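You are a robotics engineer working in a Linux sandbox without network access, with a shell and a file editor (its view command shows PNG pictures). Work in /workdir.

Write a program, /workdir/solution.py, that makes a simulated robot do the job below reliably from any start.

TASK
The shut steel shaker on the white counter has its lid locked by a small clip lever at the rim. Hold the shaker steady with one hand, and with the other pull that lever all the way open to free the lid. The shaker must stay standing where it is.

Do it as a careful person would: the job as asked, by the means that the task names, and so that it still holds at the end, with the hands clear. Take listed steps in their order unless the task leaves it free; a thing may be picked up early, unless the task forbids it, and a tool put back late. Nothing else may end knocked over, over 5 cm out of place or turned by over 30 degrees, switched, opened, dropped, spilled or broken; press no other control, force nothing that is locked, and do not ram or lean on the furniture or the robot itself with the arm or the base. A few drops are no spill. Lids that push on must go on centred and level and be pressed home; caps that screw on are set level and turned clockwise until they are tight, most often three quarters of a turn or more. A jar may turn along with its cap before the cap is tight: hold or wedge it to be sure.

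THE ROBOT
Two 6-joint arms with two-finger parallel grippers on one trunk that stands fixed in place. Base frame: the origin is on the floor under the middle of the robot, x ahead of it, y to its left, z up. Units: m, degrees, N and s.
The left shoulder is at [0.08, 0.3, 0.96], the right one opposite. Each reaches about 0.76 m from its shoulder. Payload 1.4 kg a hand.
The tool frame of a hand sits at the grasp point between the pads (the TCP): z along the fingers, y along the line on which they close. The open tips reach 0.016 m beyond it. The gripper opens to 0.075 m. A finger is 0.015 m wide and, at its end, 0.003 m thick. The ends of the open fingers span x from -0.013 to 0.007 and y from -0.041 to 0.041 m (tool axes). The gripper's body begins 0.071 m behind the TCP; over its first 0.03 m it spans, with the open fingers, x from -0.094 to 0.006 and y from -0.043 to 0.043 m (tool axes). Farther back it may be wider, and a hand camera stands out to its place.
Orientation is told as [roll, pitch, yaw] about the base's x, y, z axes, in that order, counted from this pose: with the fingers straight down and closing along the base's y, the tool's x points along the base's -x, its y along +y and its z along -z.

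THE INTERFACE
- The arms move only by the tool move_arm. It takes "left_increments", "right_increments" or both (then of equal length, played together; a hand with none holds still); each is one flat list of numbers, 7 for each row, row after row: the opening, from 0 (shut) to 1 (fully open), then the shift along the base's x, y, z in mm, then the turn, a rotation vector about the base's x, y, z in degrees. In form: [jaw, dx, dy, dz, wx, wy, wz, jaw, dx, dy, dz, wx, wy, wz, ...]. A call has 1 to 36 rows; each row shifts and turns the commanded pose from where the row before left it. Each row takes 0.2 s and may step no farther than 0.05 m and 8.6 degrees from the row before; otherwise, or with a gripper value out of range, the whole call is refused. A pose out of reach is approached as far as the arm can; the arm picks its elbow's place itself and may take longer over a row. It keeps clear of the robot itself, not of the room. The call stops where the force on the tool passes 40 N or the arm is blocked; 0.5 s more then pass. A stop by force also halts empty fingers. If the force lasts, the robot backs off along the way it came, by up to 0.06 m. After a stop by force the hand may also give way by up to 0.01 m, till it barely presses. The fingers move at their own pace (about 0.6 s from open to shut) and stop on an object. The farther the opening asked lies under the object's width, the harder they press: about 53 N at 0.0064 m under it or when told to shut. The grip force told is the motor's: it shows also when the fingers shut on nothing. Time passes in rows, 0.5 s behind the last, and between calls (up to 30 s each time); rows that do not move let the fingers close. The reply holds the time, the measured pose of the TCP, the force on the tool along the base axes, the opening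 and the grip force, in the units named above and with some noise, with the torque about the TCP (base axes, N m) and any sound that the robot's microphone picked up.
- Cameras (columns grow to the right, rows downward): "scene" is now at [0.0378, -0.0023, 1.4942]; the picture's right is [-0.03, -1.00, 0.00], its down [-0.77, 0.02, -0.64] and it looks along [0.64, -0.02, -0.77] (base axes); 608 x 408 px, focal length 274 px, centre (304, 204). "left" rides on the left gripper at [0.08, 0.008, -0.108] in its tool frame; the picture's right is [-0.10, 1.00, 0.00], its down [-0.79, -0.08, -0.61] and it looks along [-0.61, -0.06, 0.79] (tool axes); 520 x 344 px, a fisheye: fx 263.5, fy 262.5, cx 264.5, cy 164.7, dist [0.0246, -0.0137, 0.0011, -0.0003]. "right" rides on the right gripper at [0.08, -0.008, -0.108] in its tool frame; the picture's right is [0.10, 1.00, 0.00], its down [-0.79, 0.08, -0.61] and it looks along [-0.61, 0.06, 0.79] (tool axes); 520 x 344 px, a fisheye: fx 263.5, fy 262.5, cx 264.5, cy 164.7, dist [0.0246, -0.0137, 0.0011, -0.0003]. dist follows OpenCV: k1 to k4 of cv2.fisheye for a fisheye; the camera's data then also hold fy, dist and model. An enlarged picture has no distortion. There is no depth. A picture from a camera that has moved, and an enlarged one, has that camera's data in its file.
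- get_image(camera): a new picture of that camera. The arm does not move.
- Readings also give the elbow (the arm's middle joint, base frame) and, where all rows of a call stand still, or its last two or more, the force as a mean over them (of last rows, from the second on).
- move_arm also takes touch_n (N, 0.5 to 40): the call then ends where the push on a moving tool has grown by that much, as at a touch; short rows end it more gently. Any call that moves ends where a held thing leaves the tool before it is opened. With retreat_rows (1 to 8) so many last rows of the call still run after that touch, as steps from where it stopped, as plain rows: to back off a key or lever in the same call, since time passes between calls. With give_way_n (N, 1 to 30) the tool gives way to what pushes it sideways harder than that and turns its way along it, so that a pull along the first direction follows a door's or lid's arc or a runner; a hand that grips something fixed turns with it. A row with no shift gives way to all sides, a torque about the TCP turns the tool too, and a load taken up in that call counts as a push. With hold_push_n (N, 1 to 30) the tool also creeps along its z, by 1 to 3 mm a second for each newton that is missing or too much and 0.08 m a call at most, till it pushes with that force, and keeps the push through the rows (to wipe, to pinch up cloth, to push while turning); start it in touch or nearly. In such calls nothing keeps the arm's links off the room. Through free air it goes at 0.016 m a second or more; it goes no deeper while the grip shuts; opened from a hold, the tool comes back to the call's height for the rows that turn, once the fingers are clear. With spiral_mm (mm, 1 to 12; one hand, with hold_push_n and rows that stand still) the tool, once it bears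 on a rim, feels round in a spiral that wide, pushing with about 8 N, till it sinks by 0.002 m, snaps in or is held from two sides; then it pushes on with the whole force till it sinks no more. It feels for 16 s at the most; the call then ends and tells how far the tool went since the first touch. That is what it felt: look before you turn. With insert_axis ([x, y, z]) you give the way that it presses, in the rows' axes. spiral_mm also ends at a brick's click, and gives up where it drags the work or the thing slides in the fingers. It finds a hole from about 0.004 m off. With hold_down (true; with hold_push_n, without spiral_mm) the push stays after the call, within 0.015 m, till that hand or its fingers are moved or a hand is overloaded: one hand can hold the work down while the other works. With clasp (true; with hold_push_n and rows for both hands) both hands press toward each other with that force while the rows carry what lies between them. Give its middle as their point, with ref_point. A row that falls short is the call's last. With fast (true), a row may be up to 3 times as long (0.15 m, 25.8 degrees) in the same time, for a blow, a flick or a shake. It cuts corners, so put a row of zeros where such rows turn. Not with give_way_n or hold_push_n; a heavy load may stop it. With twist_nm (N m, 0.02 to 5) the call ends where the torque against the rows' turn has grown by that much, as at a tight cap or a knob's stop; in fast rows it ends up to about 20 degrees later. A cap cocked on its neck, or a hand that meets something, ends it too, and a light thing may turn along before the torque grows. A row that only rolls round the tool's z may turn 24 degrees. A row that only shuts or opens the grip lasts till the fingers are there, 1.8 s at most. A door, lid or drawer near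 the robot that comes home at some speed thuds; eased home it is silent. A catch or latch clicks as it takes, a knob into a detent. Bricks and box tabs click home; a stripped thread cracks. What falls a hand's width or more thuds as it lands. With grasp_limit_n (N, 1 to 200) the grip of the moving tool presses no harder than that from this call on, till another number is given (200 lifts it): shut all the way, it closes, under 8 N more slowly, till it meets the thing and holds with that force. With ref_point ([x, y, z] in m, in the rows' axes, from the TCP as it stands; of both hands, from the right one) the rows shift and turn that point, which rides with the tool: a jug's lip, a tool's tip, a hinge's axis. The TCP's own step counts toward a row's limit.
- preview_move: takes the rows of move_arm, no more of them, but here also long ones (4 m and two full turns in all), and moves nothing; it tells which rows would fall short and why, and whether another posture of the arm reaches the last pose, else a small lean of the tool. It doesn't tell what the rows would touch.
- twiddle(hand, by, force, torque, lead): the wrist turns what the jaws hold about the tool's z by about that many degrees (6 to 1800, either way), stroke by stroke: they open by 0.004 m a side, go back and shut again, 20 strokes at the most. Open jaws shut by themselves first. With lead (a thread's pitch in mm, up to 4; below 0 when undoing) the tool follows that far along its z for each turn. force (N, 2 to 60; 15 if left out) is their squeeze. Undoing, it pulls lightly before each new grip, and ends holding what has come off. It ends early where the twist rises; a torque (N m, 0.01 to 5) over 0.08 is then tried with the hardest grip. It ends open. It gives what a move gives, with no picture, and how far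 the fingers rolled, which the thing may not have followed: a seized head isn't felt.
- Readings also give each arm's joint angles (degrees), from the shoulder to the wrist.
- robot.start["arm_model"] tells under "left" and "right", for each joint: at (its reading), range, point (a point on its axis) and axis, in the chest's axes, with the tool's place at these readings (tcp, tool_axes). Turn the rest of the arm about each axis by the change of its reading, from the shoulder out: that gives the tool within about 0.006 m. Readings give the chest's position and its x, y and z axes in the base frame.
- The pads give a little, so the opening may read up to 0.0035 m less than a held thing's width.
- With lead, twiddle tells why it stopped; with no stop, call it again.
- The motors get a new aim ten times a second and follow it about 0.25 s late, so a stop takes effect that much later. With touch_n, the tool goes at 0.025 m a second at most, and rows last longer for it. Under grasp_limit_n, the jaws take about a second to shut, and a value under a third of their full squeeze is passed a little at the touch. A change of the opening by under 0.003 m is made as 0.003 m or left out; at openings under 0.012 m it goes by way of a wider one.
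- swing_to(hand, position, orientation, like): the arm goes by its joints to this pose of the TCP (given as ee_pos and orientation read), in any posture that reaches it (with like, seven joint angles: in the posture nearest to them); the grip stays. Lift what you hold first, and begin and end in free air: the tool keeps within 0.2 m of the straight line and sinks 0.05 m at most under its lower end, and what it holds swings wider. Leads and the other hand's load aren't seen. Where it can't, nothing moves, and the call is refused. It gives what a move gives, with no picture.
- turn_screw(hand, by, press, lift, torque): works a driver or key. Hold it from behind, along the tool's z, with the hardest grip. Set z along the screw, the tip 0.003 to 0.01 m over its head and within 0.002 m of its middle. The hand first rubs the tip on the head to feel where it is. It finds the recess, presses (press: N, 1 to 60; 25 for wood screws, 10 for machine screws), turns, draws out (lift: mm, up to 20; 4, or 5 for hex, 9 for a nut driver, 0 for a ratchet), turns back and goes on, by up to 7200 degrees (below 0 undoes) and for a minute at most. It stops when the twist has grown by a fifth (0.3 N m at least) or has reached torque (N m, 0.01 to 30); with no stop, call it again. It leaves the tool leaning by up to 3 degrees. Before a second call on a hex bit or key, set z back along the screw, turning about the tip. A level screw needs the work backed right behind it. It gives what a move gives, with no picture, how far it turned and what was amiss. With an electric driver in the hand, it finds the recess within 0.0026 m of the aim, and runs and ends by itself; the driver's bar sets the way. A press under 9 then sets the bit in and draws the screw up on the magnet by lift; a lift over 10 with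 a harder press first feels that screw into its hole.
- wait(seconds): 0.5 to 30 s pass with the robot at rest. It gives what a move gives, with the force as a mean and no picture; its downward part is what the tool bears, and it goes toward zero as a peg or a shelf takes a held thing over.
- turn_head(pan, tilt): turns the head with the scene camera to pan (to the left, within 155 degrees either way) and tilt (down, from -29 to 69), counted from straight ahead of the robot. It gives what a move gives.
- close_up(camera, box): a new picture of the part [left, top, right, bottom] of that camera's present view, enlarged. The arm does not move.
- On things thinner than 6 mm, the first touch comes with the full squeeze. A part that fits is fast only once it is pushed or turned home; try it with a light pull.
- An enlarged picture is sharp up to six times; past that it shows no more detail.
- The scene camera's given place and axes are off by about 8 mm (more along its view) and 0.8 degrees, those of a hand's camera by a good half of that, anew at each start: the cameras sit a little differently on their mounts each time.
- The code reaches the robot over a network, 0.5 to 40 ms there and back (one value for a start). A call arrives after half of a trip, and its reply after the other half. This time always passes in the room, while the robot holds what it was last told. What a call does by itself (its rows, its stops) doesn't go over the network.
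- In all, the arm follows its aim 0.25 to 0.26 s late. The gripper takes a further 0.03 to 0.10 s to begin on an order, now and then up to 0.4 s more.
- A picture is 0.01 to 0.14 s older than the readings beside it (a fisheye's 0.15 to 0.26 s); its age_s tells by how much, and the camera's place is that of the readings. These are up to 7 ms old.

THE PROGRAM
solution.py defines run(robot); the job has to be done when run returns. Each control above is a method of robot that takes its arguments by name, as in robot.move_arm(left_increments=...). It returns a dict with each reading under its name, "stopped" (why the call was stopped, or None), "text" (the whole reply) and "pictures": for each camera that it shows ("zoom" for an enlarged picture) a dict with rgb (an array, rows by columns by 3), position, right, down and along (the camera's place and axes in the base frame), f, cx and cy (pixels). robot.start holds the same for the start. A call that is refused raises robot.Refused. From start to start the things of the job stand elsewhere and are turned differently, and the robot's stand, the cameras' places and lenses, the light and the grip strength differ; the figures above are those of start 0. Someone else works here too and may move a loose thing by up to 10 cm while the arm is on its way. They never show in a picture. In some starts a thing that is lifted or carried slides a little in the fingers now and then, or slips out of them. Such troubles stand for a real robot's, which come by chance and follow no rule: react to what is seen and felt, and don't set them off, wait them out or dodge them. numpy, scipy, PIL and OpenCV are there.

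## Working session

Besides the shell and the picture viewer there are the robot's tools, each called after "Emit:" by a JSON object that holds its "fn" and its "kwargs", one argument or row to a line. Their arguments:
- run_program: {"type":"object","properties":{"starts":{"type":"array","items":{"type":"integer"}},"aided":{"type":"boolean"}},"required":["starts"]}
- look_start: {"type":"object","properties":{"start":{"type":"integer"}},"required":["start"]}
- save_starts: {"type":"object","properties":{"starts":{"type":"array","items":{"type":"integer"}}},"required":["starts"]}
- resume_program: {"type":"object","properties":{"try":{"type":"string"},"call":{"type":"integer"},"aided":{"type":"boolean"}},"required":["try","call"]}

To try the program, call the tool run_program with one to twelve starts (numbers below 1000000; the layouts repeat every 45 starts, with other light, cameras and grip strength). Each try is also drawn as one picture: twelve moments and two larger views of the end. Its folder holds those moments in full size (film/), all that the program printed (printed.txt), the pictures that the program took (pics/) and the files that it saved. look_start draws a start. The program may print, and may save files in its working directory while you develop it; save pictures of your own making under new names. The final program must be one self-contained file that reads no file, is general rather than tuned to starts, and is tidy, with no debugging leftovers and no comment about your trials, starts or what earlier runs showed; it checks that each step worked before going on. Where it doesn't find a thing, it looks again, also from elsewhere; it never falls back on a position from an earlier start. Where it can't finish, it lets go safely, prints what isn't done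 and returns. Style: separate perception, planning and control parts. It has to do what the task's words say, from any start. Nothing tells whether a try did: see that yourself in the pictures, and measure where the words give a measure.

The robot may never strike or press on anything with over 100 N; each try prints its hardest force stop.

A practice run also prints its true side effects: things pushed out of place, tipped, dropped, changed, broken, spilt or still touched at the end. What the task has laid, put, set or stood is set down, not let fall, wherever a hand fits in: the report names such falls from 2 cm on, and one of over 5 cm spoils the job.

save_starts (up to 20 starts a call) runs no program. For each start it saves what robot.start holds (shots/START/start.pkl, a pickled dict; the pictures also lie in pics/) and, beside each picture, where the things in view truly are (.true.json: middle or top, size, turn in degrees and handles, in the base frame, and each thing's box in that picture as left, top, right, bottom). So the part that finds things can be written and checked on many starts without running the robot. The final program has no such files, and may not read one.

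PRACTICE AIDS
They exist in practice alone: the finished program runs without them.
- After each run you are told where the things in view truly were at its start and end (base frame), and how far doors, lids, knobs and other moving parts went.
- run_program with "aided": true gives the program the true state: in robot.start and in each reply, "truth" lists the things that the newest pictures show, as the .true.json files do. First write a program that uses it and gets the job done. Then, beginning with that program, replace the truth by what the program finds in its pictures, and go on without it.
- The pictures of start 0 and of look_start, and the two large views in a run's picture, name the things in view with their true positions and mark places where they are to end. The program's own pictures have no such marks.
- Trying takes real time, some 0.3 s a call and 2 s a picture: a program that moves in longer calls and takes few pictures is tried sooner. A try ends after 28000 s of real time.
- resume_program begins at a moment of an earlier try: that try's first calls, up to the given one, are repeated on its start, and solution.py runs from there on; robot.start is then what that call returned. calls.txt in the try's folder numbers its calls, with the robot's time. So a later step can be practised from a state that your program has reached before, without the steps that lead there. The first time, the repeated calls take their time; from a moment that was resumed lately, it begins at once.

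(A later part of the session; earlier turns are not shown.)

View /workdir/pics/all1.png

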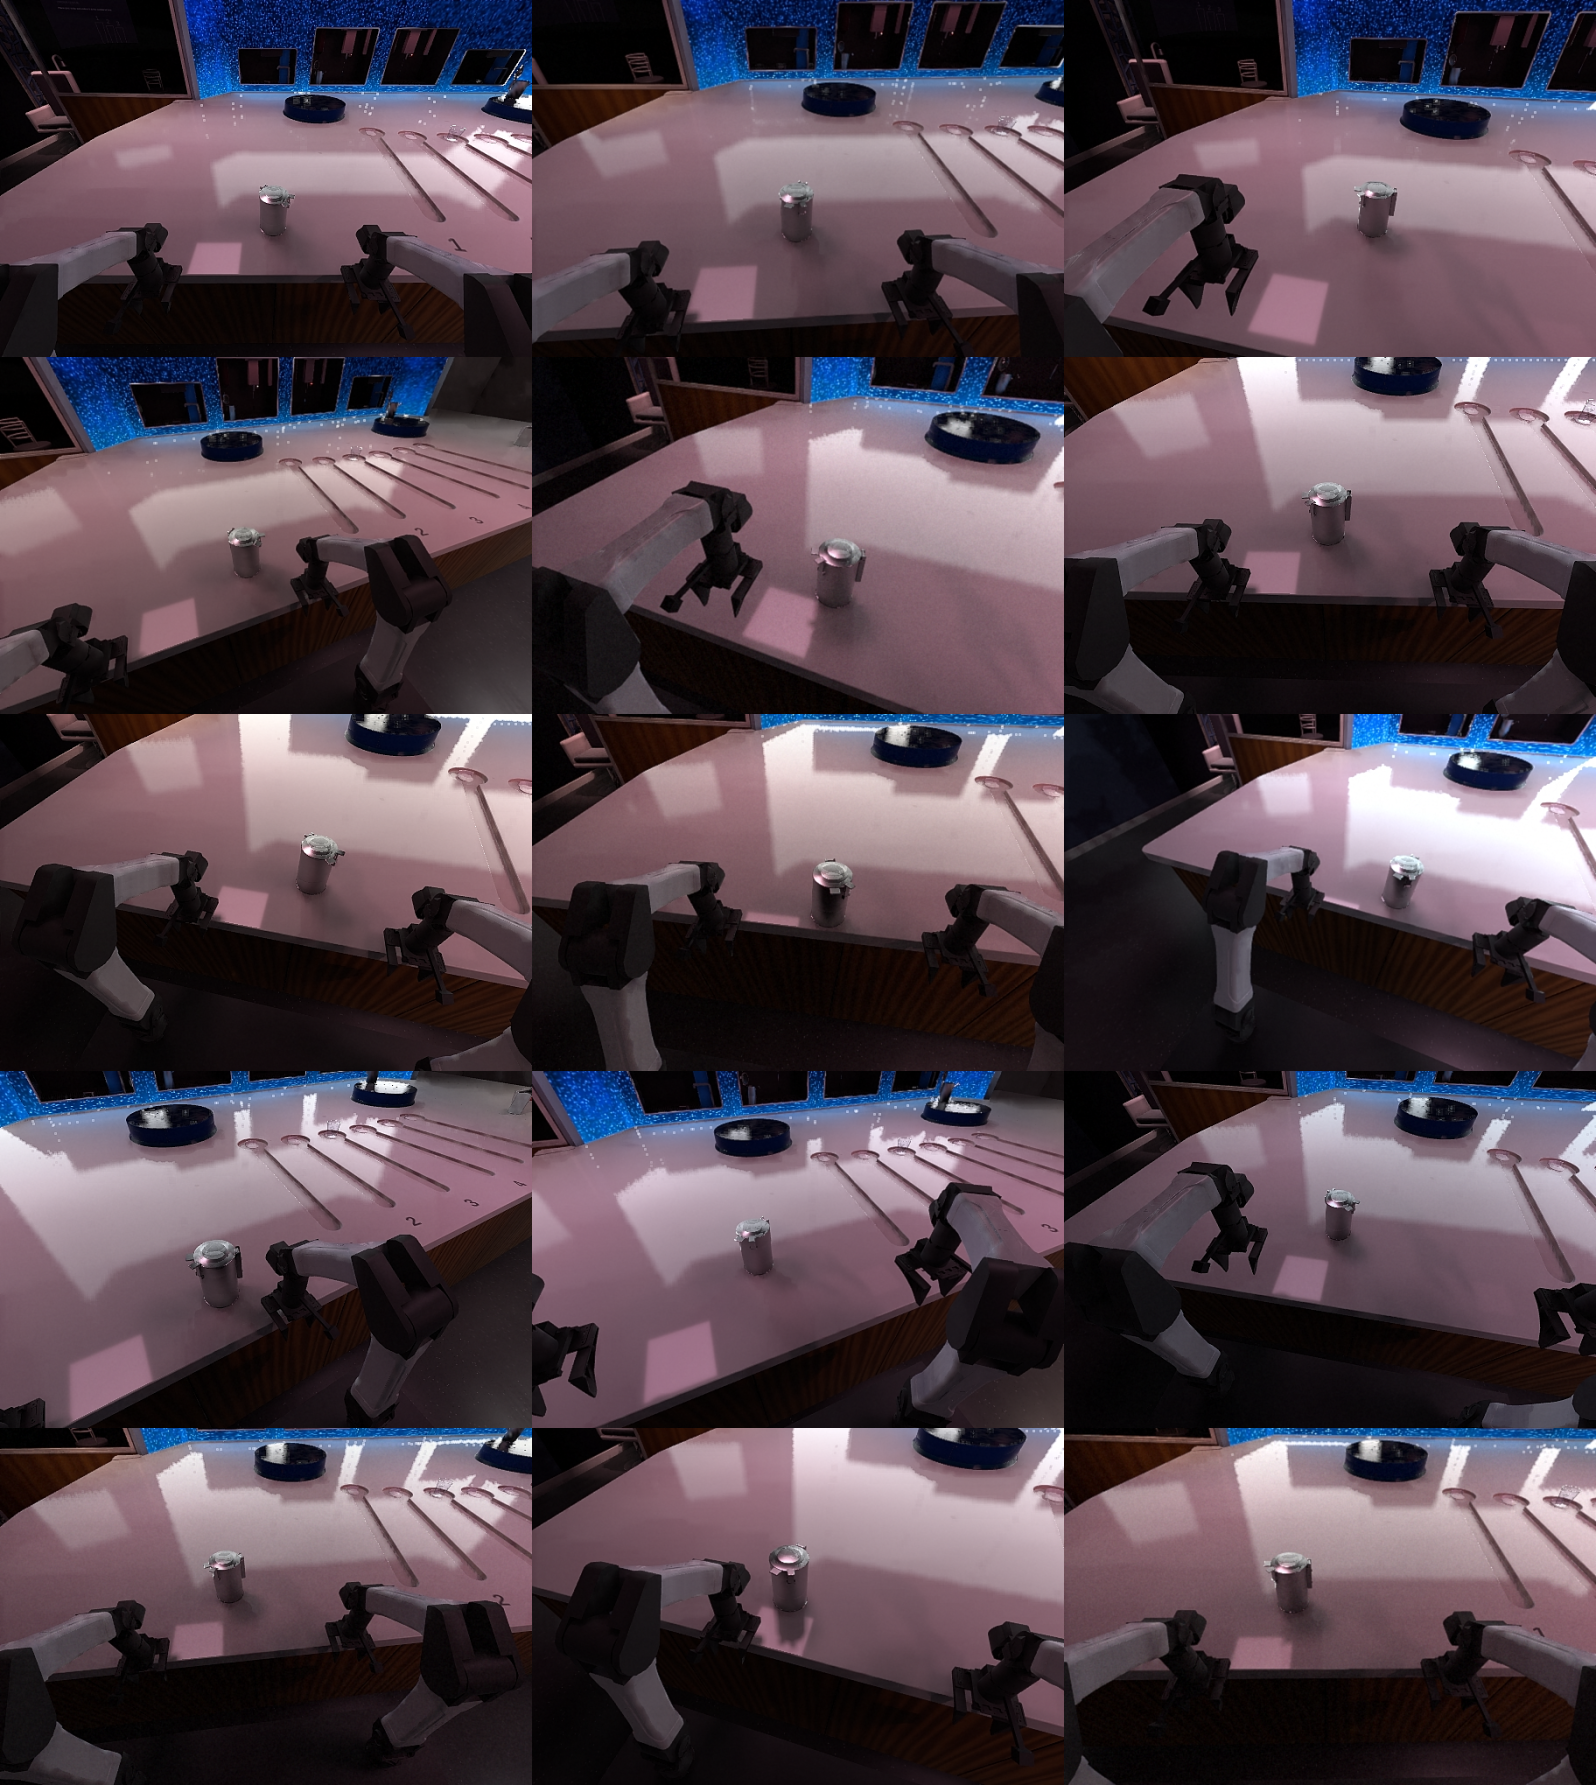

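```bash
cd /workdir; cat > solution.py <<'E'
import numpy as np, json
from PIL import Image
def run(robot):
    s=robot.start
    t=[x for x in s['truth'] if x['name'].endswith('shaker')]
    print(json.dumps(s['truth']))
    c=np.array(t[0]['centre'])
    p=s['pictures']['scene']
    d=c-p['position']
    r=robot.turn_head(pan=float(np.degrees(np.arctan2(c[1],c[0]))),tilt=float(np.degrees(np.arctan2(-d[2],np.hypot(d[0],d[1])))))
    print(r['text']); print(r.keys(), r['pictures'].keys())
    r=robot.get_image(camera='scene')
    p=r['pictures']['scene']
    d=c-p['position']
    u=p['cx']+p['f']*d@p['right']/(d@p['along']); v=p['cy']+p['f']*d@p['down']/(d@p['along'])
    r=robot.close_up(camera='scene',box=[int(u-65),int(v-48),int(u+65),int(v+40)])
    print(r['text']); print({k:(v if k!='rgb' else v.shape) for k,v in r['pictures']['zoom'].items()})
    r=robot.close_up(camera='scene',box=[int(u-40),int(v-45),int(u+40),int(v+5)])
    print(r['text']); print({k:(v if k!='rgb' else v.shape) for k,v in r['pictures']['zoom'].items()})
E
```

```text
(no output)
```

Emit:
{"fn": "run_program", "kwargs": {
  "starts": [0,10],
  "aided": true
}}

```text
start 0: the program ran to its end; ended at 1 s after 4 calls; force stops 0; side effects: none; picture: runs/005_start0/film.png
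truly, at the start (base frame, m): front steel shaker middle [0.564, -0.084, 0.982], turned -172.0 degrees; front steel shaker clip middle [0.522, -0.039, 1.05], turned to 0.0 degrees (shut 0.0, open 50.0); front steel shaker lid middle [0.563, -0.078, 1.058], turned to -0.0 degrees (shut 0.0, open 105.0)
truly, at the end (base frame, m): front steel shaker middle [0.564, -0.084, 0.982], turned -172.0 degrees; front steel shaker clip middle [0.522, -0.039, 1.05], turned to 0.0 degrees (shut 0.0, open 50.0); front steel shaker lid middle [0.563, -0.078, 1.058], turned to -0.0 degrees (shut 0.0, open 105.0)
truly, parts that move: front steel shaker clip turns from 0 (shut) to 50 (open) degrees: 0 at the start, 0 to 0 on the way, 0 at the end; front steel shaker lid turns from 0 (shut) to 105 (open) degrees: -0 at the start, -0 to -0 on the way, -0 at the end
[{"name": "front steel shaker", "centre": [0.564, -0.084, 0.982], "size": [0.105, 0.117, 0.164], "yaw": -172.0, "tilt": 0, "foot_top_z": [0.9, 1.064]}, {"name": "front steel shaker clip", "centre": [0.522, -0.039, 1.05], "handles": [[0.516, -0.033, 1.066]], "moves": "turns", "axis": [-0.69, -0.72, 0.0], "pivot": [0.524, -0.04, 1.025], "now": 0.0, "shut_open": [0.0, 50.0]}, {"name": "front steel shaker lid", "centre": [0.563, -0.078, 1.058], "handles": [[0.554, -0.016, 1.059]], "moves": "turns", "axis": [0.99, 0.14, 0.0], "pivot": [0.571, -0.134, 1.058], "now": -0.0, "shut_open": [0.0, 105.0]}]
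clock: 1.1
left_ee_pos: [0.3057, 0.298, 0.8847]
left_orientation: [-0.4, -0.2, -0.5]
left_contact_force: [-0.1, -0.2, 0.4]
left_moment: [0.01, -0.01, 0.04]
left_opening: 0.0749
left_grasp_force: 0.0
left_joint angles: [0.2, 7.8, 0.0, 118.4, 53.6, 89.6, -0.2]
left_elbow: [0.116, 0.2999, 1.222]
right_ee_pos: [0.3058, -0.3002, 0.8843]
right_orientation: [0.4, -0.1, 0.0]
right_contact_force: [0.1, -1.2, 0.0]
right_moment: [-0.02, -0.03, 0.0]
right_opening: 0.0749
right_grasp_force: 0.0
right_joint angles: [-0.2, 8.0, 0.0, 118.3, 53.6, 89.6, -0.3]
right_elbow: [0.1172, -0.2999, 1.2211]
chest position: [-0.0001, -0.0, 0.9598]
chest axes: [[1.0, 0.0, 0.0], [0.0, 1.0, 0.0], [0.0, 0.0, 1.0]]
head pan, tilt: [-8.5, 43.8]
dict_keys(['stopped', 'text', 'clock', 'left_ee_pos', 'left_orientation', 'left_contact_force', 'left_moment', 'left_opening', 'left_grasp_force', 'left_joint angles', 'left_elbow', 'right_ee_pos', 'right_orientation', 'right_contact_force', 'right_moment', 'right_opening', 'right_grasp_force', 'right_joint angles', 'right_elbow', 'chest position', 'chest axes', 'head pan, tilt', 'truth', 'pictures']) dict_keys([])
4.64 times; it has an f, cx and cy of its own
{'position': array([ 0.0428, -0.0132,  1.5035]), 'right': array([-0.1475, -0.9891,  0.    ]), 'down': array([-0.6849,  0.1022, -0.7214]), 'along': array([ 0.7135, -0.1064, -0.6925]), 'f': 1269.9, 'cx': 317.9, 'cy': 204.0, 'age_s': 0.026, 'rgb': (408, 608, 3)}
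7.60 times; it has an f, cx and cy of its own
{'position': array([ 0.0428, -0.0132,  1.5035]), 'right': array([-0.1476, -0.9891,  0.    ]), 'down': array([-0.6849,  0.1022, -0.7214]), 'along': array([ 0.7135, -0.1064, -0.6925]), 'f': 2081.6, 'cx': 326.8, 'cy': 325.6, 'age_s': 0.046, 'rgb': (408, 608, 3)}

start 10: the program ran to its end; ended at 1 s after 4 calls; force stops 0; side effects: none; picture: runs/005_start10/film.png
truly, at the start (base frame, m): front steel shaker middle [0.401, 0.144, 0.982], turned 173.0 degrees; front steel shaker clip middle [0.373, 0.199, 1.05], turned to 0.0 degrees (shut 0.0, open 50.0); front steel shaker lid middle [0.402, 0.15, 1.058], turned to -0.0 degrees (shut 0.0, open 105.0)
truly, at the end (base frame, m): front steel shaker middle [0.401, 0.144, 0.982], turned 173.0 degrees; front steel shaker clip middle [0.373, 0.199, 1.05], turned to 0.0 degrees (shut 0.0, open 50.0); front steel shaker lid middle [0.402, 0.15, 1.058], turned to -0.0 degrees (shut 0.0, open 105.0)
truly, parts that move: front steel shaker clip turns from 0 (shut) to 50 (open) degrees: 0 at the start, 0 to 0 on the way, 0 at the end; front steel shaker lid turns from 0 (shut) to 105 (open) degrees: -0 at the start, -0 to -0 on the way, -0 at the end
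[{"name": "front steel shaker", "centre": [0.401, 0.144, 0.982], "size": [0.105, 0.117, 0.164], "yaw": 173.0, "tilt": 0, "foot_top_z": [0.9, 1.064]}, {"name": "front steel shaker clip", "centre": [0.373, 0.199, 1.05], "handles": [[0.369, 0.206, 1.066]], "moves": "turns", "axis": [-0.86, -0.51, 0.0], "pivot": [0.374, 0.197, 1.025], "now": 0.0, "shut_open": [0.0, 50.0]}, {"name": "front steel shaker lid", "centre": [0.402, 0.15, 1.058], "handles": [[0.41, 0.212, 1.059]], "moves": "turns", "axis": [0.99, -0.13, 0.0], "pivot": [0.395, 0.093, 1.058], "now": -0.0, "shut_open": [0.0, 105.0]}]
clock: 1.3
left_ee_pos: [0.3056, 0.3025, 1.0332]
left_orientation: [0.3, -0.1, 0.0]
left_contact_force: [-1.2, -0.4, 0.0]
left_moment: [-0.02, -0.05, -0.02]
left_opening: 0.075
left_grasp_force: 0.0
left_joint angles: [-0.3, 4.8, 0.0, 87.4, 87.6, 90.3, -0.3]
left_elbow: [0.1019, 0.3, 1.2229]
right_ee_pos: [0.2368, -0.4633, 1.0347]
right_orientation: [-0.6, 0.1, -0.2]
right_contact_force: [-0.2, 0.4, -0.2]
right_moment: [-0.04, -0.03, -0.02]
right_opening: 0.075
right_grasp_force: 0.0
right_joint angles: [-36.2, 1.3, 0.0, 90.7, 87.6, 90.6, -36.0]
right_elbow: [0.0808, -0.3151, 1.224]
chest position: [-0.0, 0.0, 0.9599]
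chest axes: [[1.0, 0.0, 0.0], [0.0, 1.0, 0.0], [0.0, 0.0, 1.0]]
head pan, tilt: [19.8, 51.6]
dict_keys(['stopped', 'text', 'clock', 'left_ee_pos', 'left_orientation', 'left_contact_force', 'left_moment', 'left_opening', 'left_grasp_force', 'left_joint angles', 'left_elbow', 'right_ee_pos', 'right_orientation', 'right_contact_force', 'right_moment', 'right_opening', 'right_grasp_force', 'right_joint angles', 'right_elbow', 'chest position', 'chest axes', 'head pan, tilt', 'truth', 'pictures']) dict_keys([])
4.64 times; it has an f, cx and cy of its own
{'position': array([0.0311, 0.0277, 1.4917]), 'right': array([ 0.3383, -0.9411,  0.    ]), 'down': array([-0.7379, -0.2652, -0.6206]), 'along': array([ 0.584 ,  0.2099, -0.7841]), 'f': 1250.1, 'cx': 276.2, 'cy': 199.4, 'age_s': 0.075, 'rgb': (408, 608, 3)}
7.60 times; it has an f, cx and cy of its own
{'position': array([0.0311, 0.0277, 1.4917]), 'right': array([ 0.3383, -0.941 ,  0.    ]), 'down': array([-0.7379, -0.2653, -0.6206]), 'along': array([ 0.584 ,  0.2099, -0.7841]), 'f': 2049.2, 'cx': 258.4, 'cy': 318.0, 'age_s': 0.071, 'rgb': (408, 608, 3)}
```

```bash
cd /workdir; ls runs/005_start0 runs/005_start0/*; cat runs/005_start0/calls.txt; python3 -c "
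import cv2,glob,numpy as np
a=sorted(glob.glob('runs/005_start0/pics/*zoom*.png'));b=sorted(glob.glob('runs/005_start10/pics/*zoom*.png'))
print(a,b)
cv2.imwrite('pics/z.png',cv2.resize(np.vstack([np.hstack([cv2.imread(x) for x in a]),np.hstack([cv2.imread(x) for x in b])]),None,fx=1.4,fy=1.4,interpolation=cv2.INTER_CUBIC))"
```

```text
runs/005_start0/calls.txt
runs/005_start0/film.png
runs/005_start0/printed.txt
runs/005_start0/solution.py

runs/005_start0:
calls.txt
film
film.png
pics
printed.txt
solution.py

runs/005_start0/film:
00_0s.png
01_0s.png
02_0s.png
03_1s.png
04_1s.png
05_1s.png
06_1s.png
07_1s.png
08_1s.png
09_1s.png
10_1s.png
11_1s.png

runs/005_start0/pics:
000_left.json
000_left.png
000_right.json
000_right.png
000_scene.json
000_scene.png
002_scene.json
002_scene.png
003_zoom.json
003_zoom.png
004_zoom.json
004_zoom.png
1 1.1 s turn_head
2 1.1 s get_image
3 1.2 s close_up
4 1.2 s close_up
['runs/005_start0/pics/003_zoom.png', 'runs/005_start0/pics/004_zoom.png'] ['runs/005_start10/pics/003_zoom.png', 'runs/005_start10/pics/004_zoom.png']
```

View /workdir/pics/z.png

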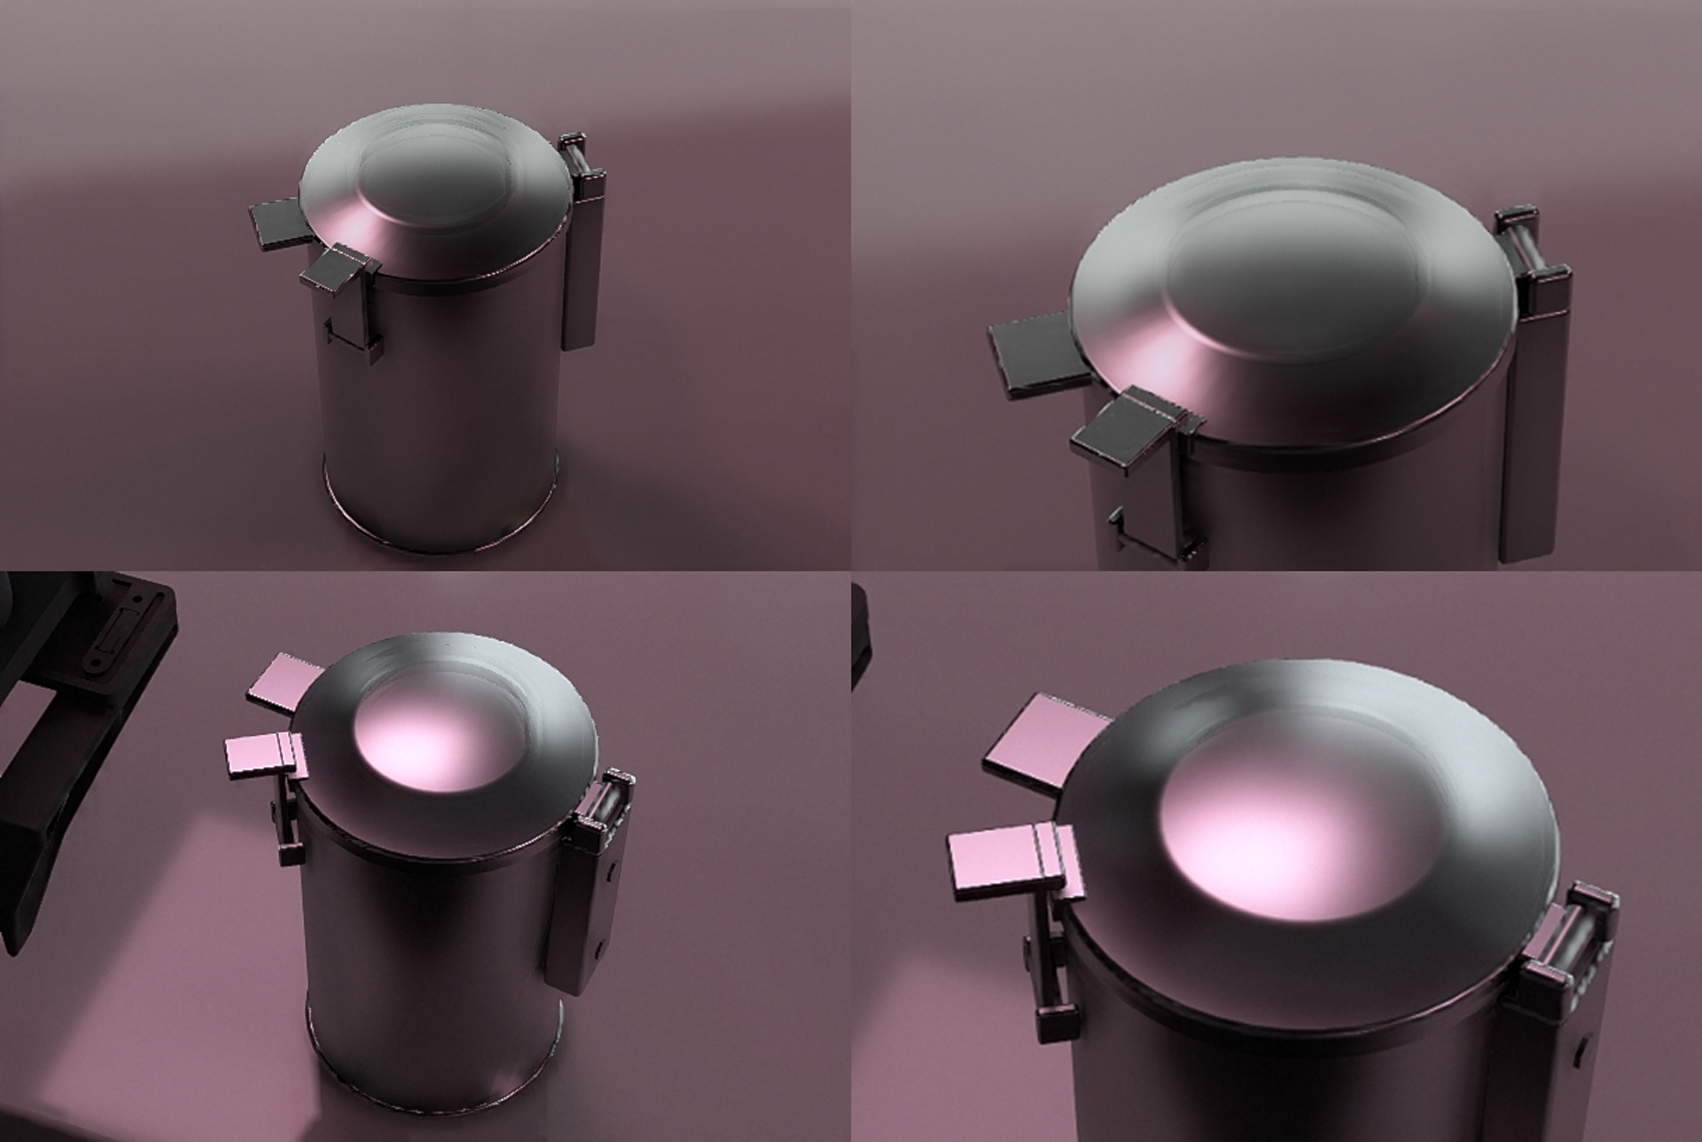

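View /workdir/runs/005_start0/film.png

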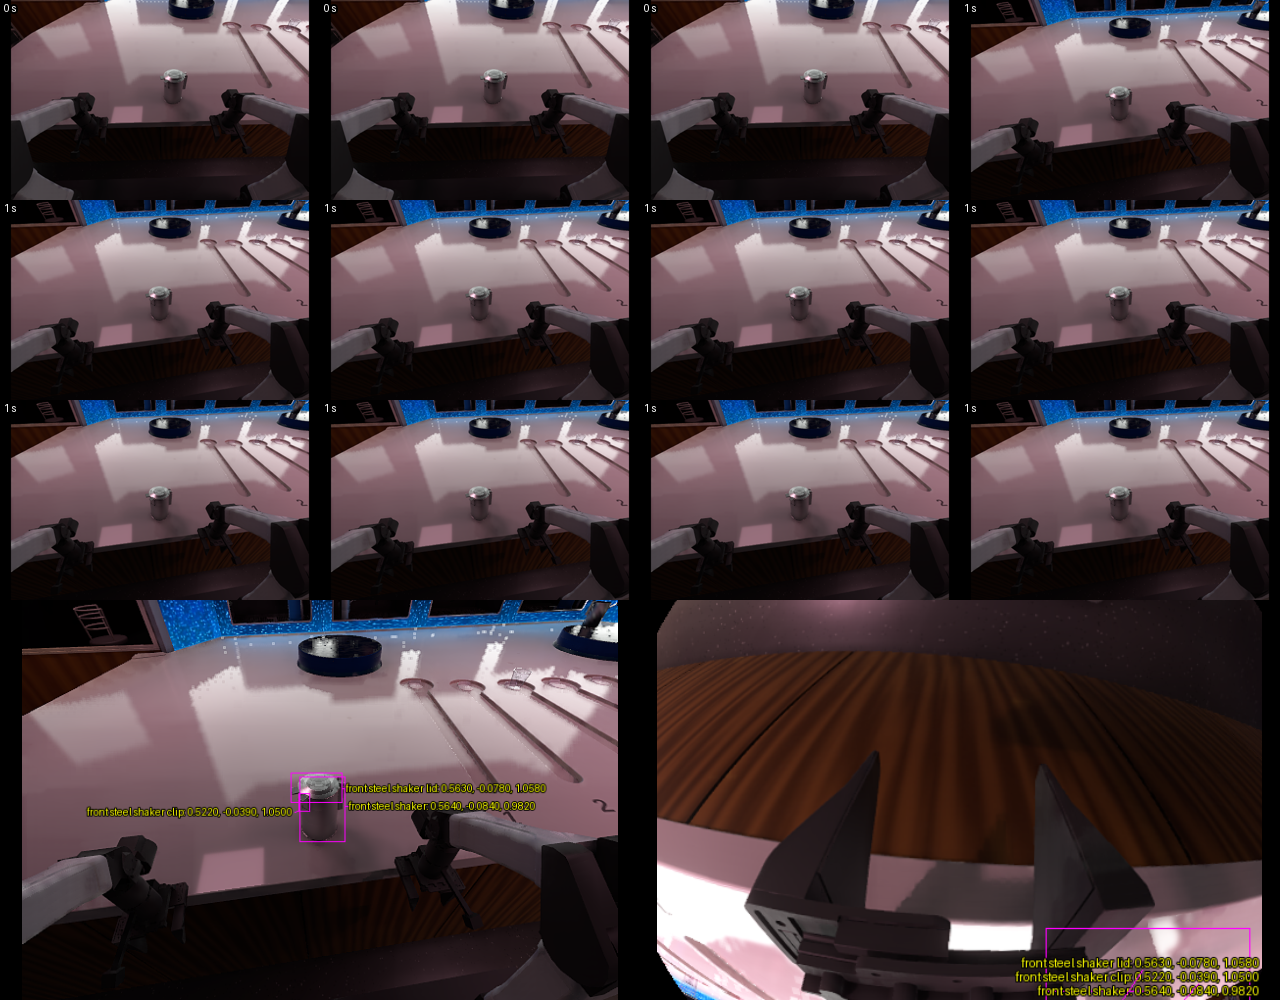

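```bash
mkdir -p /workdir/dev; cd /workdir/dev; cat > kin.py <<'E'
import numpy as np
from scipy.spatial.transform import Rotation as Rot
R0=np.diag([-1.,1.,-1.])
def unit(v): v=np.asarray(v,float); return v/np.linalg.norm(v)
def rot(v):
    a=np.linalg.norm(v)
    if a<1e-12: return np.eye(3)
    x,y,z=v/a; K=np.array([[0,-z,y],[z,0,-x],[-y,x,0]])
    return np.eye(3)+np.sin(a)*K+(1-np.cos(a))*K@K
def rvec(R): return Rot.from_matrix(R).as_rotvec()
def rpy2R(o): return Rot.from_euler('xyz',o,degrees=True).as_matrix()@R0
def R2rpy(R): return Rot.from_matrix(R@R0).as_euler('xyz',degrees=True)
def handR(az,dip,roll=0):
    """fingers point along azimuth az, dip below the horizontal; roll about z"""
    return rot(np.array([0,0,np.radians(az)]))@rot(np.array([0,np.radians(dip-90),0]))@R0@rot(np.array([0,0,np.radians(roll)]))
class Kin:
    def __init__(s,start,side):
        m=start['arm_model'][side]; k=[i for i in range(7) if np.linalg.norm(m['axis'][i])>.5]; s.k=k
        c=np.array(start['chest position'])
        s.q0=np.radians(m['at'])[k]; s.lim=np.radians(m['range'])[k]
        s.P=np.array(m['point'])[k]+c; s.A=np.array([unit(a) for a in np.array(m['axis'])[k]])
        s.t=np.array(m['tcp'])+c; s.R=Rot.from_matrix(np.array(m['tool_axes']).T).as_matrix()
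    def fk(s,q):
        R=np.eye(3);t=np.zeros(3);P=[];A=[]
        for i in range(6):
            P.append(R@s.P[i]+t);A.append(R@s.A[i])
            Ri=rot(s.A[i]*(q[i]-s.q0[i])); t=t+R@(s.P[i]-Ri@s.P[i]); R=R@Ri
        return R@s.t+t,R@s.R,np.array(P),np.array(A)
    def ik(s,p,R,q=None,n=60):
        q=s.q0.copy() if q is None else q.copy()
        for i in range(n):
            p1,R1,P,A=s.fk(q); e=np.r_[p-p1,0.25*rvec(R@R1.T)]
            if np.linalg.norm(e)<2e-4: break
            J=np.vstack([np.cross(A,p1-P).T,0.25*A.T])
            dq=J.T@np.linalg.solve(J@J.T+1e-4*np.eye(6),e); dq*=min(1,0.4/np.abs(dq).max())
            q=np.clip(q+dq,s.lim[:,0],s.lim[:,1])
        return q,np.linalg.norm(e)
E
cat > reach.py <<'E'
import json,pickle
from kin import *
d=pickle.load(open('../shots/0/start.pkl','rb'))
K={s:Kin(d,s) for s in('left','right')}
L=[]
for s in range(45):
    t=json.load(open(f'../shots/{s}/pics/000_scene.true.json'))['things']
    b=t[0];c=t[1];ax=c['axis'];th=np.degrees(np.arctan2(-ax[0],ax[1]))%360
    u=np.array([np.cos(np.radians(th)),np.sin(np.radians(th)),0]);C=np.array(c['pivot'])-0.0544*u;C[2]=0.9
    L.append((C,th))
    out=f'{s} {C[:2].round(3)} {th:.0f} '
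    for side in K:
        ok=[dip for dip in range(0,91,10) if K[side].ik(C+0.065*u+[0,0,.166],handR(th+180,dip))[1]<1e-3]
        out+=f' clip {side[0]} {ok[0] if ok else None}..{ok[-1] if ok else None}'
    for side in K:
        sh=np.array([.08,.3 if side=='left' else -.3]);az=np.degrees(np.arctan2(*(C[:2]-sh)[::-1]))
        ok=[dip for dip in range(0,91,10) if K[side].ik(C+[0,0,.175]-0.016*handR(az,dip)[:,2],handR(az,dip))[1]<1e-3]
        ok2=[a for a in range(60,301,10) if K[side].ik(C+[0,0,.13]-0.045*handR(a+180,0)[:,2],handR(a+180,10))[1]<1e-3]
        out+=f' | top {side[0]} from {(az+180)%360:.0f} dip {ok[-1] if ok else None} V {ok2[0] if ok2 else None}..{ok2[-1] if ok2 else None}'
    print(out)
pickle.dump(L,open('layouts.pkl','wb'))
E
python3 reach.py; cd ..; python3 - <<'E'
import pickle
for s in range(45):
    d=pickle.load(open(f'shots/{s}/start.pkl','rb'));print(s,d['left_ee_pos'],d['right_ee_pos'],d['right_orientation'],d['pictures']['scene']['position'])
E
```

```text
0 [ 0.563 -0.078] 136  clip l 0..40 clip r None..None | top l from 142 dip 30 V 90..200 | top r from 205 dip 40 V 140..270
1 [0.487 0.106] 111  clip l 0..60 clip r None..None | top l from 155 dip 60 V 90..220 | top r from 225 dip 40 V 160..280
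2 [0.634 0.001] 119  clip l 0..30 clip r None..None | top l from 152 dip 30 V 100..210 | top r from 209 dip 30 V 160..260
3 [ 0.534 -0.245] 156  clip l 0..20 clip r 0..60 | top l from 130 dip 10 V 100..170 | top r from 187 dip 60 V 130..250
4 [ 0.626 -0.037] 198  clip l 0..10 clip r 0..40 | top l from 148 dip 20 V 100..200 | top r from 206 dip 30 V 150..260
5 [ 0.472 -0.114] 126  clip l 0..50 clip r None..None | top l from 133 dip 40 V 80..190 | top r from 205 dip 60 V 140..260
6 [0.602 0.024] 226  clip l None..None clip r 0..40 | top l from 152 dip 30 V 100..210 | top r from 212 dip 30 V 160..270
7 [ 0.649 -0.141] 189  clip l None..None clip r 0..50 | top l from 142 dip 10 V 110..170 | top r from 196 dip 30 V 140..250
8 [ 0.675 -0.089] 121  clip l 0..10 clip r None..None | top l from 147 dip 10 V 110..180 | top r from 200 dip 30 V 150..250
9 [0.611 0.114] 220  clip l 0..10 clip r 0..30 | top l from 161 dip 40 V 100..220 | top r from 218 dip 20 V 170..260
10 [0.402 0.15 ] 121  clip l 0..70 clip r None..None | top l from 155 dip 70 V 100..210 | top r from 234 dip 40 V 170..290
11 [0.495 0.203] 239  clip l None..None clip r 0..30 | top l from 167 dip 60 V 110..230 | top r from 230 dip 20 V 180..280
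12 [ 0.604 -0.016] 156  clip l 0..40 clip r 0..20 | top l from 149 dip 30 V 90..200 | top r from 208 dip 30 V 150..260
13 [ 0.7  -0.08] 237  clip l None..None clip r 0..20 | top l from 148 dip 0 V 120..180 | top r from 200 dip 20 V 150..250
14 [ 0.474 -0.144] 208  clip l None..None clip r 0..70 | top l from 132 dip 30 V 80..190 | top r from 202 dip 60 V 140..260
15 [ 0.6   -0.042] 255  clip l None..None clip r 0..20 | top l from 147 dip 30 V 90..200 | top r from 206 dip 40 V 150..260
16 [ 0.634 -0.032] 194  clip l 0..10 clip r 0..40 | top l from 149 dip 20 V 100..200 | top r from 206 dip 30 V 150..260
17 [ 0.744 -0.001] 132  clip l 0..10 clip r None..None | top l from 156 dip 0 V 130..180 | top r from 204 dip 0 V 180..230
18 [ 0.552 -0.136] 251  clip l None..None clip r 0..40 | top l from 137 dip 20 V 90..190 | top r from 199 dip 50 V 140..260
19 [0.527 0.096] 144  clip l 0..60 clip r None..None | top l from 155 dip 50 V 90..220 | top r from 222 dip 30 V 160..280
20 [0.567 0.031] 131  clip l 0..50 clip r None..None | top l from 151 dip 40 V 90..210 | top r from 214 dip 30 V 160..270
21 [ 0.558 -0.028] 252  clip l None..None clip r 0..40 | top l from 146 dip 40 V 90..210 | top r from 210 dip 40 V 150..270
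22 [0.561 0.01 ] 227  clip l None..None clip r 0..50 | top l from 149 dip 40 V 90..210 | top r from 213 dip 40 V 150..270
23 [ 0.599 -0.009] 198  clip l 0..20 clip r 0..40 | top l from 149 dip 30 V 90..210 | top r from 209 dip 30 V 150..270
24 [ 0.505 -0.17 ] 110  clip l 0..30 clip r None..None | top l from 132 dip 30 V 80..190 | top r from 197 dip 60 V 140..260
25 [ 0.633 -0.119] 163  clip l 0..20 clip r 0..40 | top l from 143 dip 10 V 110..180 | top r from 198 dip 30 V 140..260
26 [0.624 0.074] 257  clip l None..None clip r 0..10 | top l from 157 dip 30 V 100..220 | top r from 215 dip 20 V 170..260
27 [0.615 0.062] 146  clip l 0..50 clip r None..None | top l from 156 dip 30 V 100..210 | top r from 214 dip 20 V 160..260
28 [0.531 0.198] 202  clip l 0..60 clip r 0..30 | top l from 167 dip 50 V 110..230 | top r from 228 dip 20 V 180..270
29 [0.651 0.104] 131  clip l 0..40 clip r None..None | top l from 161 dip 30 V 110..220 | top r from 215 dip 10 V 180..250
30 [0.581 0.027] 210  clip l 0..10 clip r 0..40 | top l from 151 dip 40 V 90..210 | top r from 213 dip 30 V 160..270
31 [0.514 0.008] 177  clip l 0..50 clip r 0..50 | top l from 146 dip 50 V 90..210 | top r from 215 dip 40 V 150..280
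32 [ 0.509 -0.108] 186  clip l 0..20 clip r 0..60 | top l from 136 dip 30 V 80..200 | top r from 204 dip 50 V 140..260
33 [0.479 0.021] 141  clip l 0..60 clip r None..None | top l from 145 dip 50 V 80..210 | top r from 219 dip 50 V 160..280
34 [ 0.609 -0.014] 207  clip l 0..10 clip r 0..40 | top l from 149 dip 30 V 100..200 | top r from 208 dip 30 V 150..260
35 [ 0.494 -0.29 ] 184  clip l None..None clip r 0..70 | top l from 125 dip 10 V 90..160 | top r from 181 dip 60 V 120..240
36 [ 0.462 -0.076] 212  clip l None..None clip r 0..70 | top l from 135 dip 40 V 80..200 | top r from 210 dip 60 V 150..270
37 [ 0.708 -0.113] 189  clip l None..None clip r 0..30 | top l from 147 dip 0 V 130..160 | top r from 197 dip 20 V 150..240
38 [0.577 0.002] 128  clip l 0..40 clip r None..None | top l from 149 dip 40 V 90..210 | top r from 211 dip 40 V 150..270
39 [0.542 0.112] 157  clip l 0..60 clip r 0..0 | top l from 158 dip 50 V 100..220 | top r from 222 dip 30 V 170..280
40 [0.543 0.079] 151  clip l 0..60 clip r None..None | top l from 155 dip 50 V 90..220 | top r from 219 dip 30 V 160..280
41 [0.61  0.039] 253  clip l None..None clip r 0..20 | top l from 154 dip 30 V 100..210 | top r from 213 dip 30 V 160..260
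42 [0.716 0.02 ] 155  clip l 0..30 clip r None..None | top l from 156 dip 10 V 120..190 | top r from 207 dip 10 V 170..240
43 [ 0.616 -0.04 ] 117  clip l 0..30 clip r None..None | top l from 148 dip 30 V 100..200 | top r from 206 dip 30 V 150..260
44 [0.487 0.037] 184  clip l 0..60 clip r 0..50 | top l from 147 dip 50 V 90..210 | top r from 220 dip 40 V 160..280
0 [0.3057, 0.2981, 0.8847] [0.3058, -0.3001, 0.8843] [0.3, -0.1, 0.1] [ 0.0378 -0.0023  1.4942]
1 [0.3061, 0.3002, 0.8846] [0.3064, -0.2994, 0.8843] [-0.2, -0.2, 0.6] [0.0464 0.0163 1.5112]
2 [0.3062, 0.3012, 0.8852] [0.3077, -0.3027, 0.8846] [-0.5, -0.5, 0.1] [0.0373 0.0053 1.4938]
3 [0.3062, 0.3003, 1.0329] [0.238, -0.4615, 1.0343] [0.0, -0.4, -0.3] [ 0.0364 -0.0114  1.4933]
4 [0.3067, 0.3025, 1.0333] [0.2378, -0.461, 1.034] [0.2, -0.4, -0.3] [ 0.0485 -0.0253  1.5174]
5 [0.303, 0.3025, 0.8928] [0.3055, -0.3023, 0.8842] [-0.3, 0.1, 0.1] [ 4.620e-02 -7.000e-04  1.508e+00]
6 [0.3988, 0.3003, 0.8849] [0.3974, -0.2999, 0.8845] [0.2, -0.1, 0.3] [0.0405 0.0178 1.501 ]
7 [0.3065, 0.3015, 0.8848] [0.3063, -0.3021, 0.8843] [-0.3, -0.1, 0.1] [ 0.0442 -0.0126  1.5059]
8 [0.3061, 0.2969, 0.8852] [0.3056, -0.2978, 0.8845] [0.4, -0.1, 0.5] [ 0.0511 -0.0083  1.5201]
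9 [0.3066, 0.3024, 0.8854] [0.3057, -0.3009, 0.884] [0.0, 0.0, 0.4] [3.5800e-02 1.0000e-03 1.4916e+00]
10 [0.3056, 0.3023, 1.0332] [0.2367, -0.4633, 1.0347] [-0.6, 0.1, -0.2] [ 3.1000e-02 -6.0000e-04  1.4858e+00]
11 [0.3062, 0.3024, 0.8845] [0.3051, -0.3001, 0.8841] [0.4, 0.1, 0.0] [0.0208 0.0495 1.4933]
12 [0.3058, 0.2982, 0.8851] [0.3059, -0.3001, 0.8846] [0.5, -0.1, 0.0] [0.0343 0.0134 1.491 ]
13 [0.3064, 0.2989, 0.885] [0.3075, -0.2999, 0.8846] [0.4, -0.5, -0.1] [ 0.0327 -0.038   1.4995]
14 [0.3095, 0.3025, 1.0323] [0.2419, -0.4665, 1.0343] [-1.4, -1.3, -0.2] [ 0.0307 -0.0179  1.4879]
15 [0.3082, 0.3023, 0.885] [0.3058, -0.3001, 0.8844] [0.4, -0.1, 0.1] [ 5.030e-02 -1.200e-03  1.517e+00]
16 [0.3071, 0.2984, 0.8858] [0.3074, -0.3027, 0.8847] [-0.5, -0.4, 0.0] [ 0.0513 -0.0042  1.52  ]
17 [0.3069, 0.3, 1.033] [0.2371, -0.4627, 1.0345] [-0.5, 0.0, -0.3] [0.0506 0.0184 1.5224]
18 [0.303, 0.3003, 0.8909] [0.3074, -0.3019, 0.8847] [-0.3, -0.6, 0.1] [ 0.0399 -0.0339  1.508 ]
19 [0.3059, 0.3001, 1.0322] [0.2369, -0.463, 1.034] [-0.4, 0.1, -0.3] [0.0415 0.0328 1.5105]
20 [0.3063, 0.3005, 0.8849] [0.3073, -0.2996, 0.8844] [-0.3, -0.4, 0.5] [0.0378 0.0026 1.4942]
21 [0.3061, 0.3026, 0.8853] [0.3065, -0.3006, 0.8849] [0.3, -0.3, 0.0] [0.0336 0.0177 1.4912]
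22 [0.3979, 0.3017, 0.885] [0.3995, -0.3005, 0.8841] [0.4, -0.5, 0.0] [0.0423 0.0135 1.5025]
23 [0.3989, 0.2971, 0.8856] [0.398, -0.3007, 0.8842] [0.4, -0.2, 0.0] [0.0351 0.0297 1.4978]
24 [0.306, 0.302, 0.8846] [0.3054, -0.3025, 0.8844] [-0.4, 0.1, 0.0] [ 0.0341 -0.0446  1.507 ]
25 [0.306, 0.3004, 1.0329] [0.2376, -0.4619, 1.0341] [-0.1, -0.3, -0.2] [ 0.039  -0.0337  1.5063]
26 [0.3063, 0.3022, 1.0334] [0.2367, -0.4628, 1.0342] [-0.4, 0.1, -0.2] [0.0371 0.0137 1.4947]
27 [0.3058, 0.3003, 0.8847] [0.3061, -0.3005, 0.8841] [0.4, -0.1, 0.1] [ 0.0372 -0.011   1.4943]
28 [0.3084, 0.2997, 0.8861] [0.306, -0.3002, 0.8844] [0.4, -0.2, 0.0] [0.0342 0.0235 1.4938]
29 [0.3058, 0.2976, 0.885] [0.3039, -0.3016, 0.8846] [-0.2, 0.4, 0.1] [ 0.0423 -0.0028  1.501 ]
30 [0.3069, 0.2975, 0.8849] [0.3059, -0.3023, 0.8843] [-0.3, 0.0, 0.1] [4.6100e-02 6.0000e-04 1.5078e+00]
31 [0.3055, 0.3012, 0.8858] [0.3078, -0.3004, 0.885] [0.4, -0.7, 0.1] [ 0.033  -0.0099  1.4887]
32 [0.3063, 0.3006, 0.8852] [0.3068, -0.2997, 0.8844] [0.3, -0.3, 0.1] [ 0.0287 -0.0299  1.4898]
33 [0.3058, 0.3004, 1.0332] [0.2371, -0.4631, 1.0347] [-0.5, -0.1, -0.1] [0.0403 0.0173 1.5004]
34 [0.3045, 0.3014, 1.0335] [0.238, -0.4611, 1.0344] [0.1, -0.4, -0.3] [0.0413 0.0236 1.5045]
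35 [0.3066, 0.3021, 1.0324] [0.2372, -0.4633, 1.0345] [-0.6, 0.0, -0.3] [ 0.0309 -0.0385  1.4972]
36 [0.3023, 0.2987, 0.8905] [0.3072, -0.3024, 0.8845] [-0.4, -0.3, 0.0] [0.0351 0.0209 1.4942]
37 [0.3055, 0.3023, 1.0335] [0.2368, -0.4626, 1.0348] [-0.5, 0.0, -0.2] [0.0402 0.0143 1.4995]
38 [0.3067, 0.3016, 1.0326] [0.2384, -0.461, 1.0343] [0.1, -0.4, -0.2] [ 0.0383 -0.0274  1.5016]
39 [0.3058, 0.3, 0.8851] [0.3077, -0.2996, 0.8849] [-0.3, -0.5, 0.5] [0.0427 0.0218 1.5062]
40 [0.3076, 0.3025, 0.8852] [0.3054, -0.2995, 0.8845] [0.4, 0.0, 0.2] [ 0.0406 -0.0123  1.4995]
41 [0.3062, 0.2977, 1.0325] [0.2383, -0.4607, 1.0343] [0.1, -0.4, -0.3] [0.0506 0.0099 1.5191]
42 [0.3091, 0.3, 0.8852] [0.3055, -0.3, 0.8841] [0.4, 0.0, 0.1] [0.0449 0.005  1.5057]
43 [0.3979, 0.2999, 0.8854] [0.3973, -0.2991, 0.8841] [0.4, 0.0, 0.3] [ 0.04   -0.0046  1.4975]
44 [0.3064, 0.2987, 0.8848] [0.3064, -0.3005, 0.8843] [0.3, -0.2, 0.0] [ 0.0458 -0.0079  1.5077]
```

```bash
cd /workdir; cat > dev/ctl.py <<'E'
import pickle,json
from kin import *
class Bot:
    def __init__(s,robot):
        s.robot=robot; s.r=robot.start; s.cmd={}; s.jaw={}; s.n=0; s.log=[]
        for h in('left','right'): s.cmd[h]=s.pose(h); s.jaw[h]=s.r[h+'_opening']/.075
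        s.truth=robot.start.get('truth')
    def pose(s,h): return np.array(s.r[h+'_ee_pos']),rpy2R(s.r[h+'_orientation'])
    def show(s,tag,hs=('left','right')):
        for h in hs:
            p,R=s.pose(h); c,Rc=s.cmd[h]
            print(f"{tag:10s} t={s.r['clock']} {h[0]} p={p} err={np.round((p-c)*1e3,1)} rerr={np.degrees(rvec(R@Rc.T)).round(1)} F={s.r[h+'_contact_force']} M={s.r[h+'_moment']} o={s.r[h+'_opening']} g={s.r[h+'_grasp_force']} st={s.r['stopped']}")
        ex=[l for l in s.r['text'].split('\n') if not l.startswith(('left_','right_','clock','chest','head'))]
        if ex: print('    ',ex)
    def go(s,tag,T,step=.03,turn=6,hold=0,jaw={},**kw):
        n=1
        for h,(p,R) in T.items():
            c,Rc=s.cmd[h]; n=max(n,int(np.ceil(np.linalg.norm(p-c)/step)),int(np.ceil(np.degrees(np.linalg.norm(rvec(R@Rc.T)))/turn)))
        a={}
        for h,(p,R) in T.items():
            c,Rc=s.cmd[h]; s.jaw[h]=j=min(1.,jaw.get(h,s.jaw[h]))
            a[h+'_increments']=[float(x) for x in np.r_[j,(p-c)*1e3/n,np.degrees(rvec(R@Rc.T))/n]]*n+[j,0,0,0,0,0,0]*hold
            s.cmd[h]=(np.array(p),R)
        s.r=s.robot.move_arm(**a,**kw); s.show(tag,T); return s.r
    def keep(s,tag,r):
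        if 'truth' in r: s.tr=r['truth']
        s.log.append((tag,r)); pickle.dump(s.log,open('log.pkl','wb')); return r
    def zoom(s,cam,c,half,tag=''):
        r=s.robot.get_image(camera=cam); s.keep(tag+cam,r); p=r['pictures'][cam]
        u,v=project(p,c[None])[0]; k=half*p['f']/np.linalg.norm(c-p['position'])
        H,W=p['rgb'].shape[:2]
        box=[int(max(0,u-k)),int(max(0,v-k)),int(min(W,u+k)),int(min(H,v+k))]
        return s.keep(tag+cam+'zoom',s.robot.close_up(camera=cam,box=box))
def project(p,X):
    d=(X-p['position'])@np.array([p['right'],p['down'],p['along']]).T
    if p.get('model')=='fisheye':
        r=np.hypot(d[:,0],d[:,1])+1e-12; t=np.arctan2(r,d[:,2]); k=p['dist']
        t=t*(1+k[0]*t**2+k[1]*t**4+k[2]*t**6+k[3]*t**8)/r
        return np.c_[p['cx']+p['f']*d[:,0]*t,p['cy']+p['fy']*d[:,1]*t]
    return np.c_[p['cx']+p['f']*d[:,0]/d[:,2],p['cy']+p.get('fy',p['f'])*d[:,1]/d[:,2]]
def truepose(t):
    c=[x for x in t if x['name'].endswith('clip')][0];ax=c['axis'];th=np.degrees(np.arctan2(-ax[0],ax[1]))%360
    u=np.array([np.cos(np.radians(th)),np.sin(np.radians(th)),0]);C=np.array(c['pivot'])-0.0544*u;C[2]=0.9
    return C,th,u
E
cat > solution.py <<'E'
import sys,os; sys.path.insert(0,'/workdir/dev')
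from ctl import *
def run(robot):
    print(os.getcwd())
    b=Bot(robot); C,th,u=truepose(b.truth); Z=np.array([0,0,1.])
    b.go('up',{h:(np.array([.29,s*.32,1.03]),b.cmd[h][1]) for h,s in(('left',1),('right',-1))})
    print(b.r['pictures'].keys())
    b.go('ready',{h:(np.array([.36,s*.30,1.16]),handR(-s*20,35)) for h,s in(('left',1),('right',-1))})
    for i in range(3): b.go('zero',dict(b.cmd))
    tab=C+.065*u+.166*Z
    for i,(az,dip,back,up) in enumerate([(th+180,40,.10,0),(th+180,20,.10,0),(th+180,20,.04,0),(th+180-45,20,.07,0),(th+180+35,20,.07,0)]):
        R=handR(az,dip); b.go('view',{'left':(tab-back*R[:,2]+up*Z,R)},hold=2)
        b.zoom('left',C+.14*Z+.02*u,.09,f'v{i}')
    for i,(az,dip,back,up) in enumerate([(25,30,.15,0),(60,20,.15,0),(85,20,.15,0)]):
        R=handR(az,dip); b.go('view',{'right':(C+.16*Z-back*R[:,2]+up*Z,R)},hold=2)
        b.zoom('right',C+.12*Z,.1,f'w{i}')
    b.zoom('scene',C+.12*Z,.25)
E
```

```text
(no output)
```

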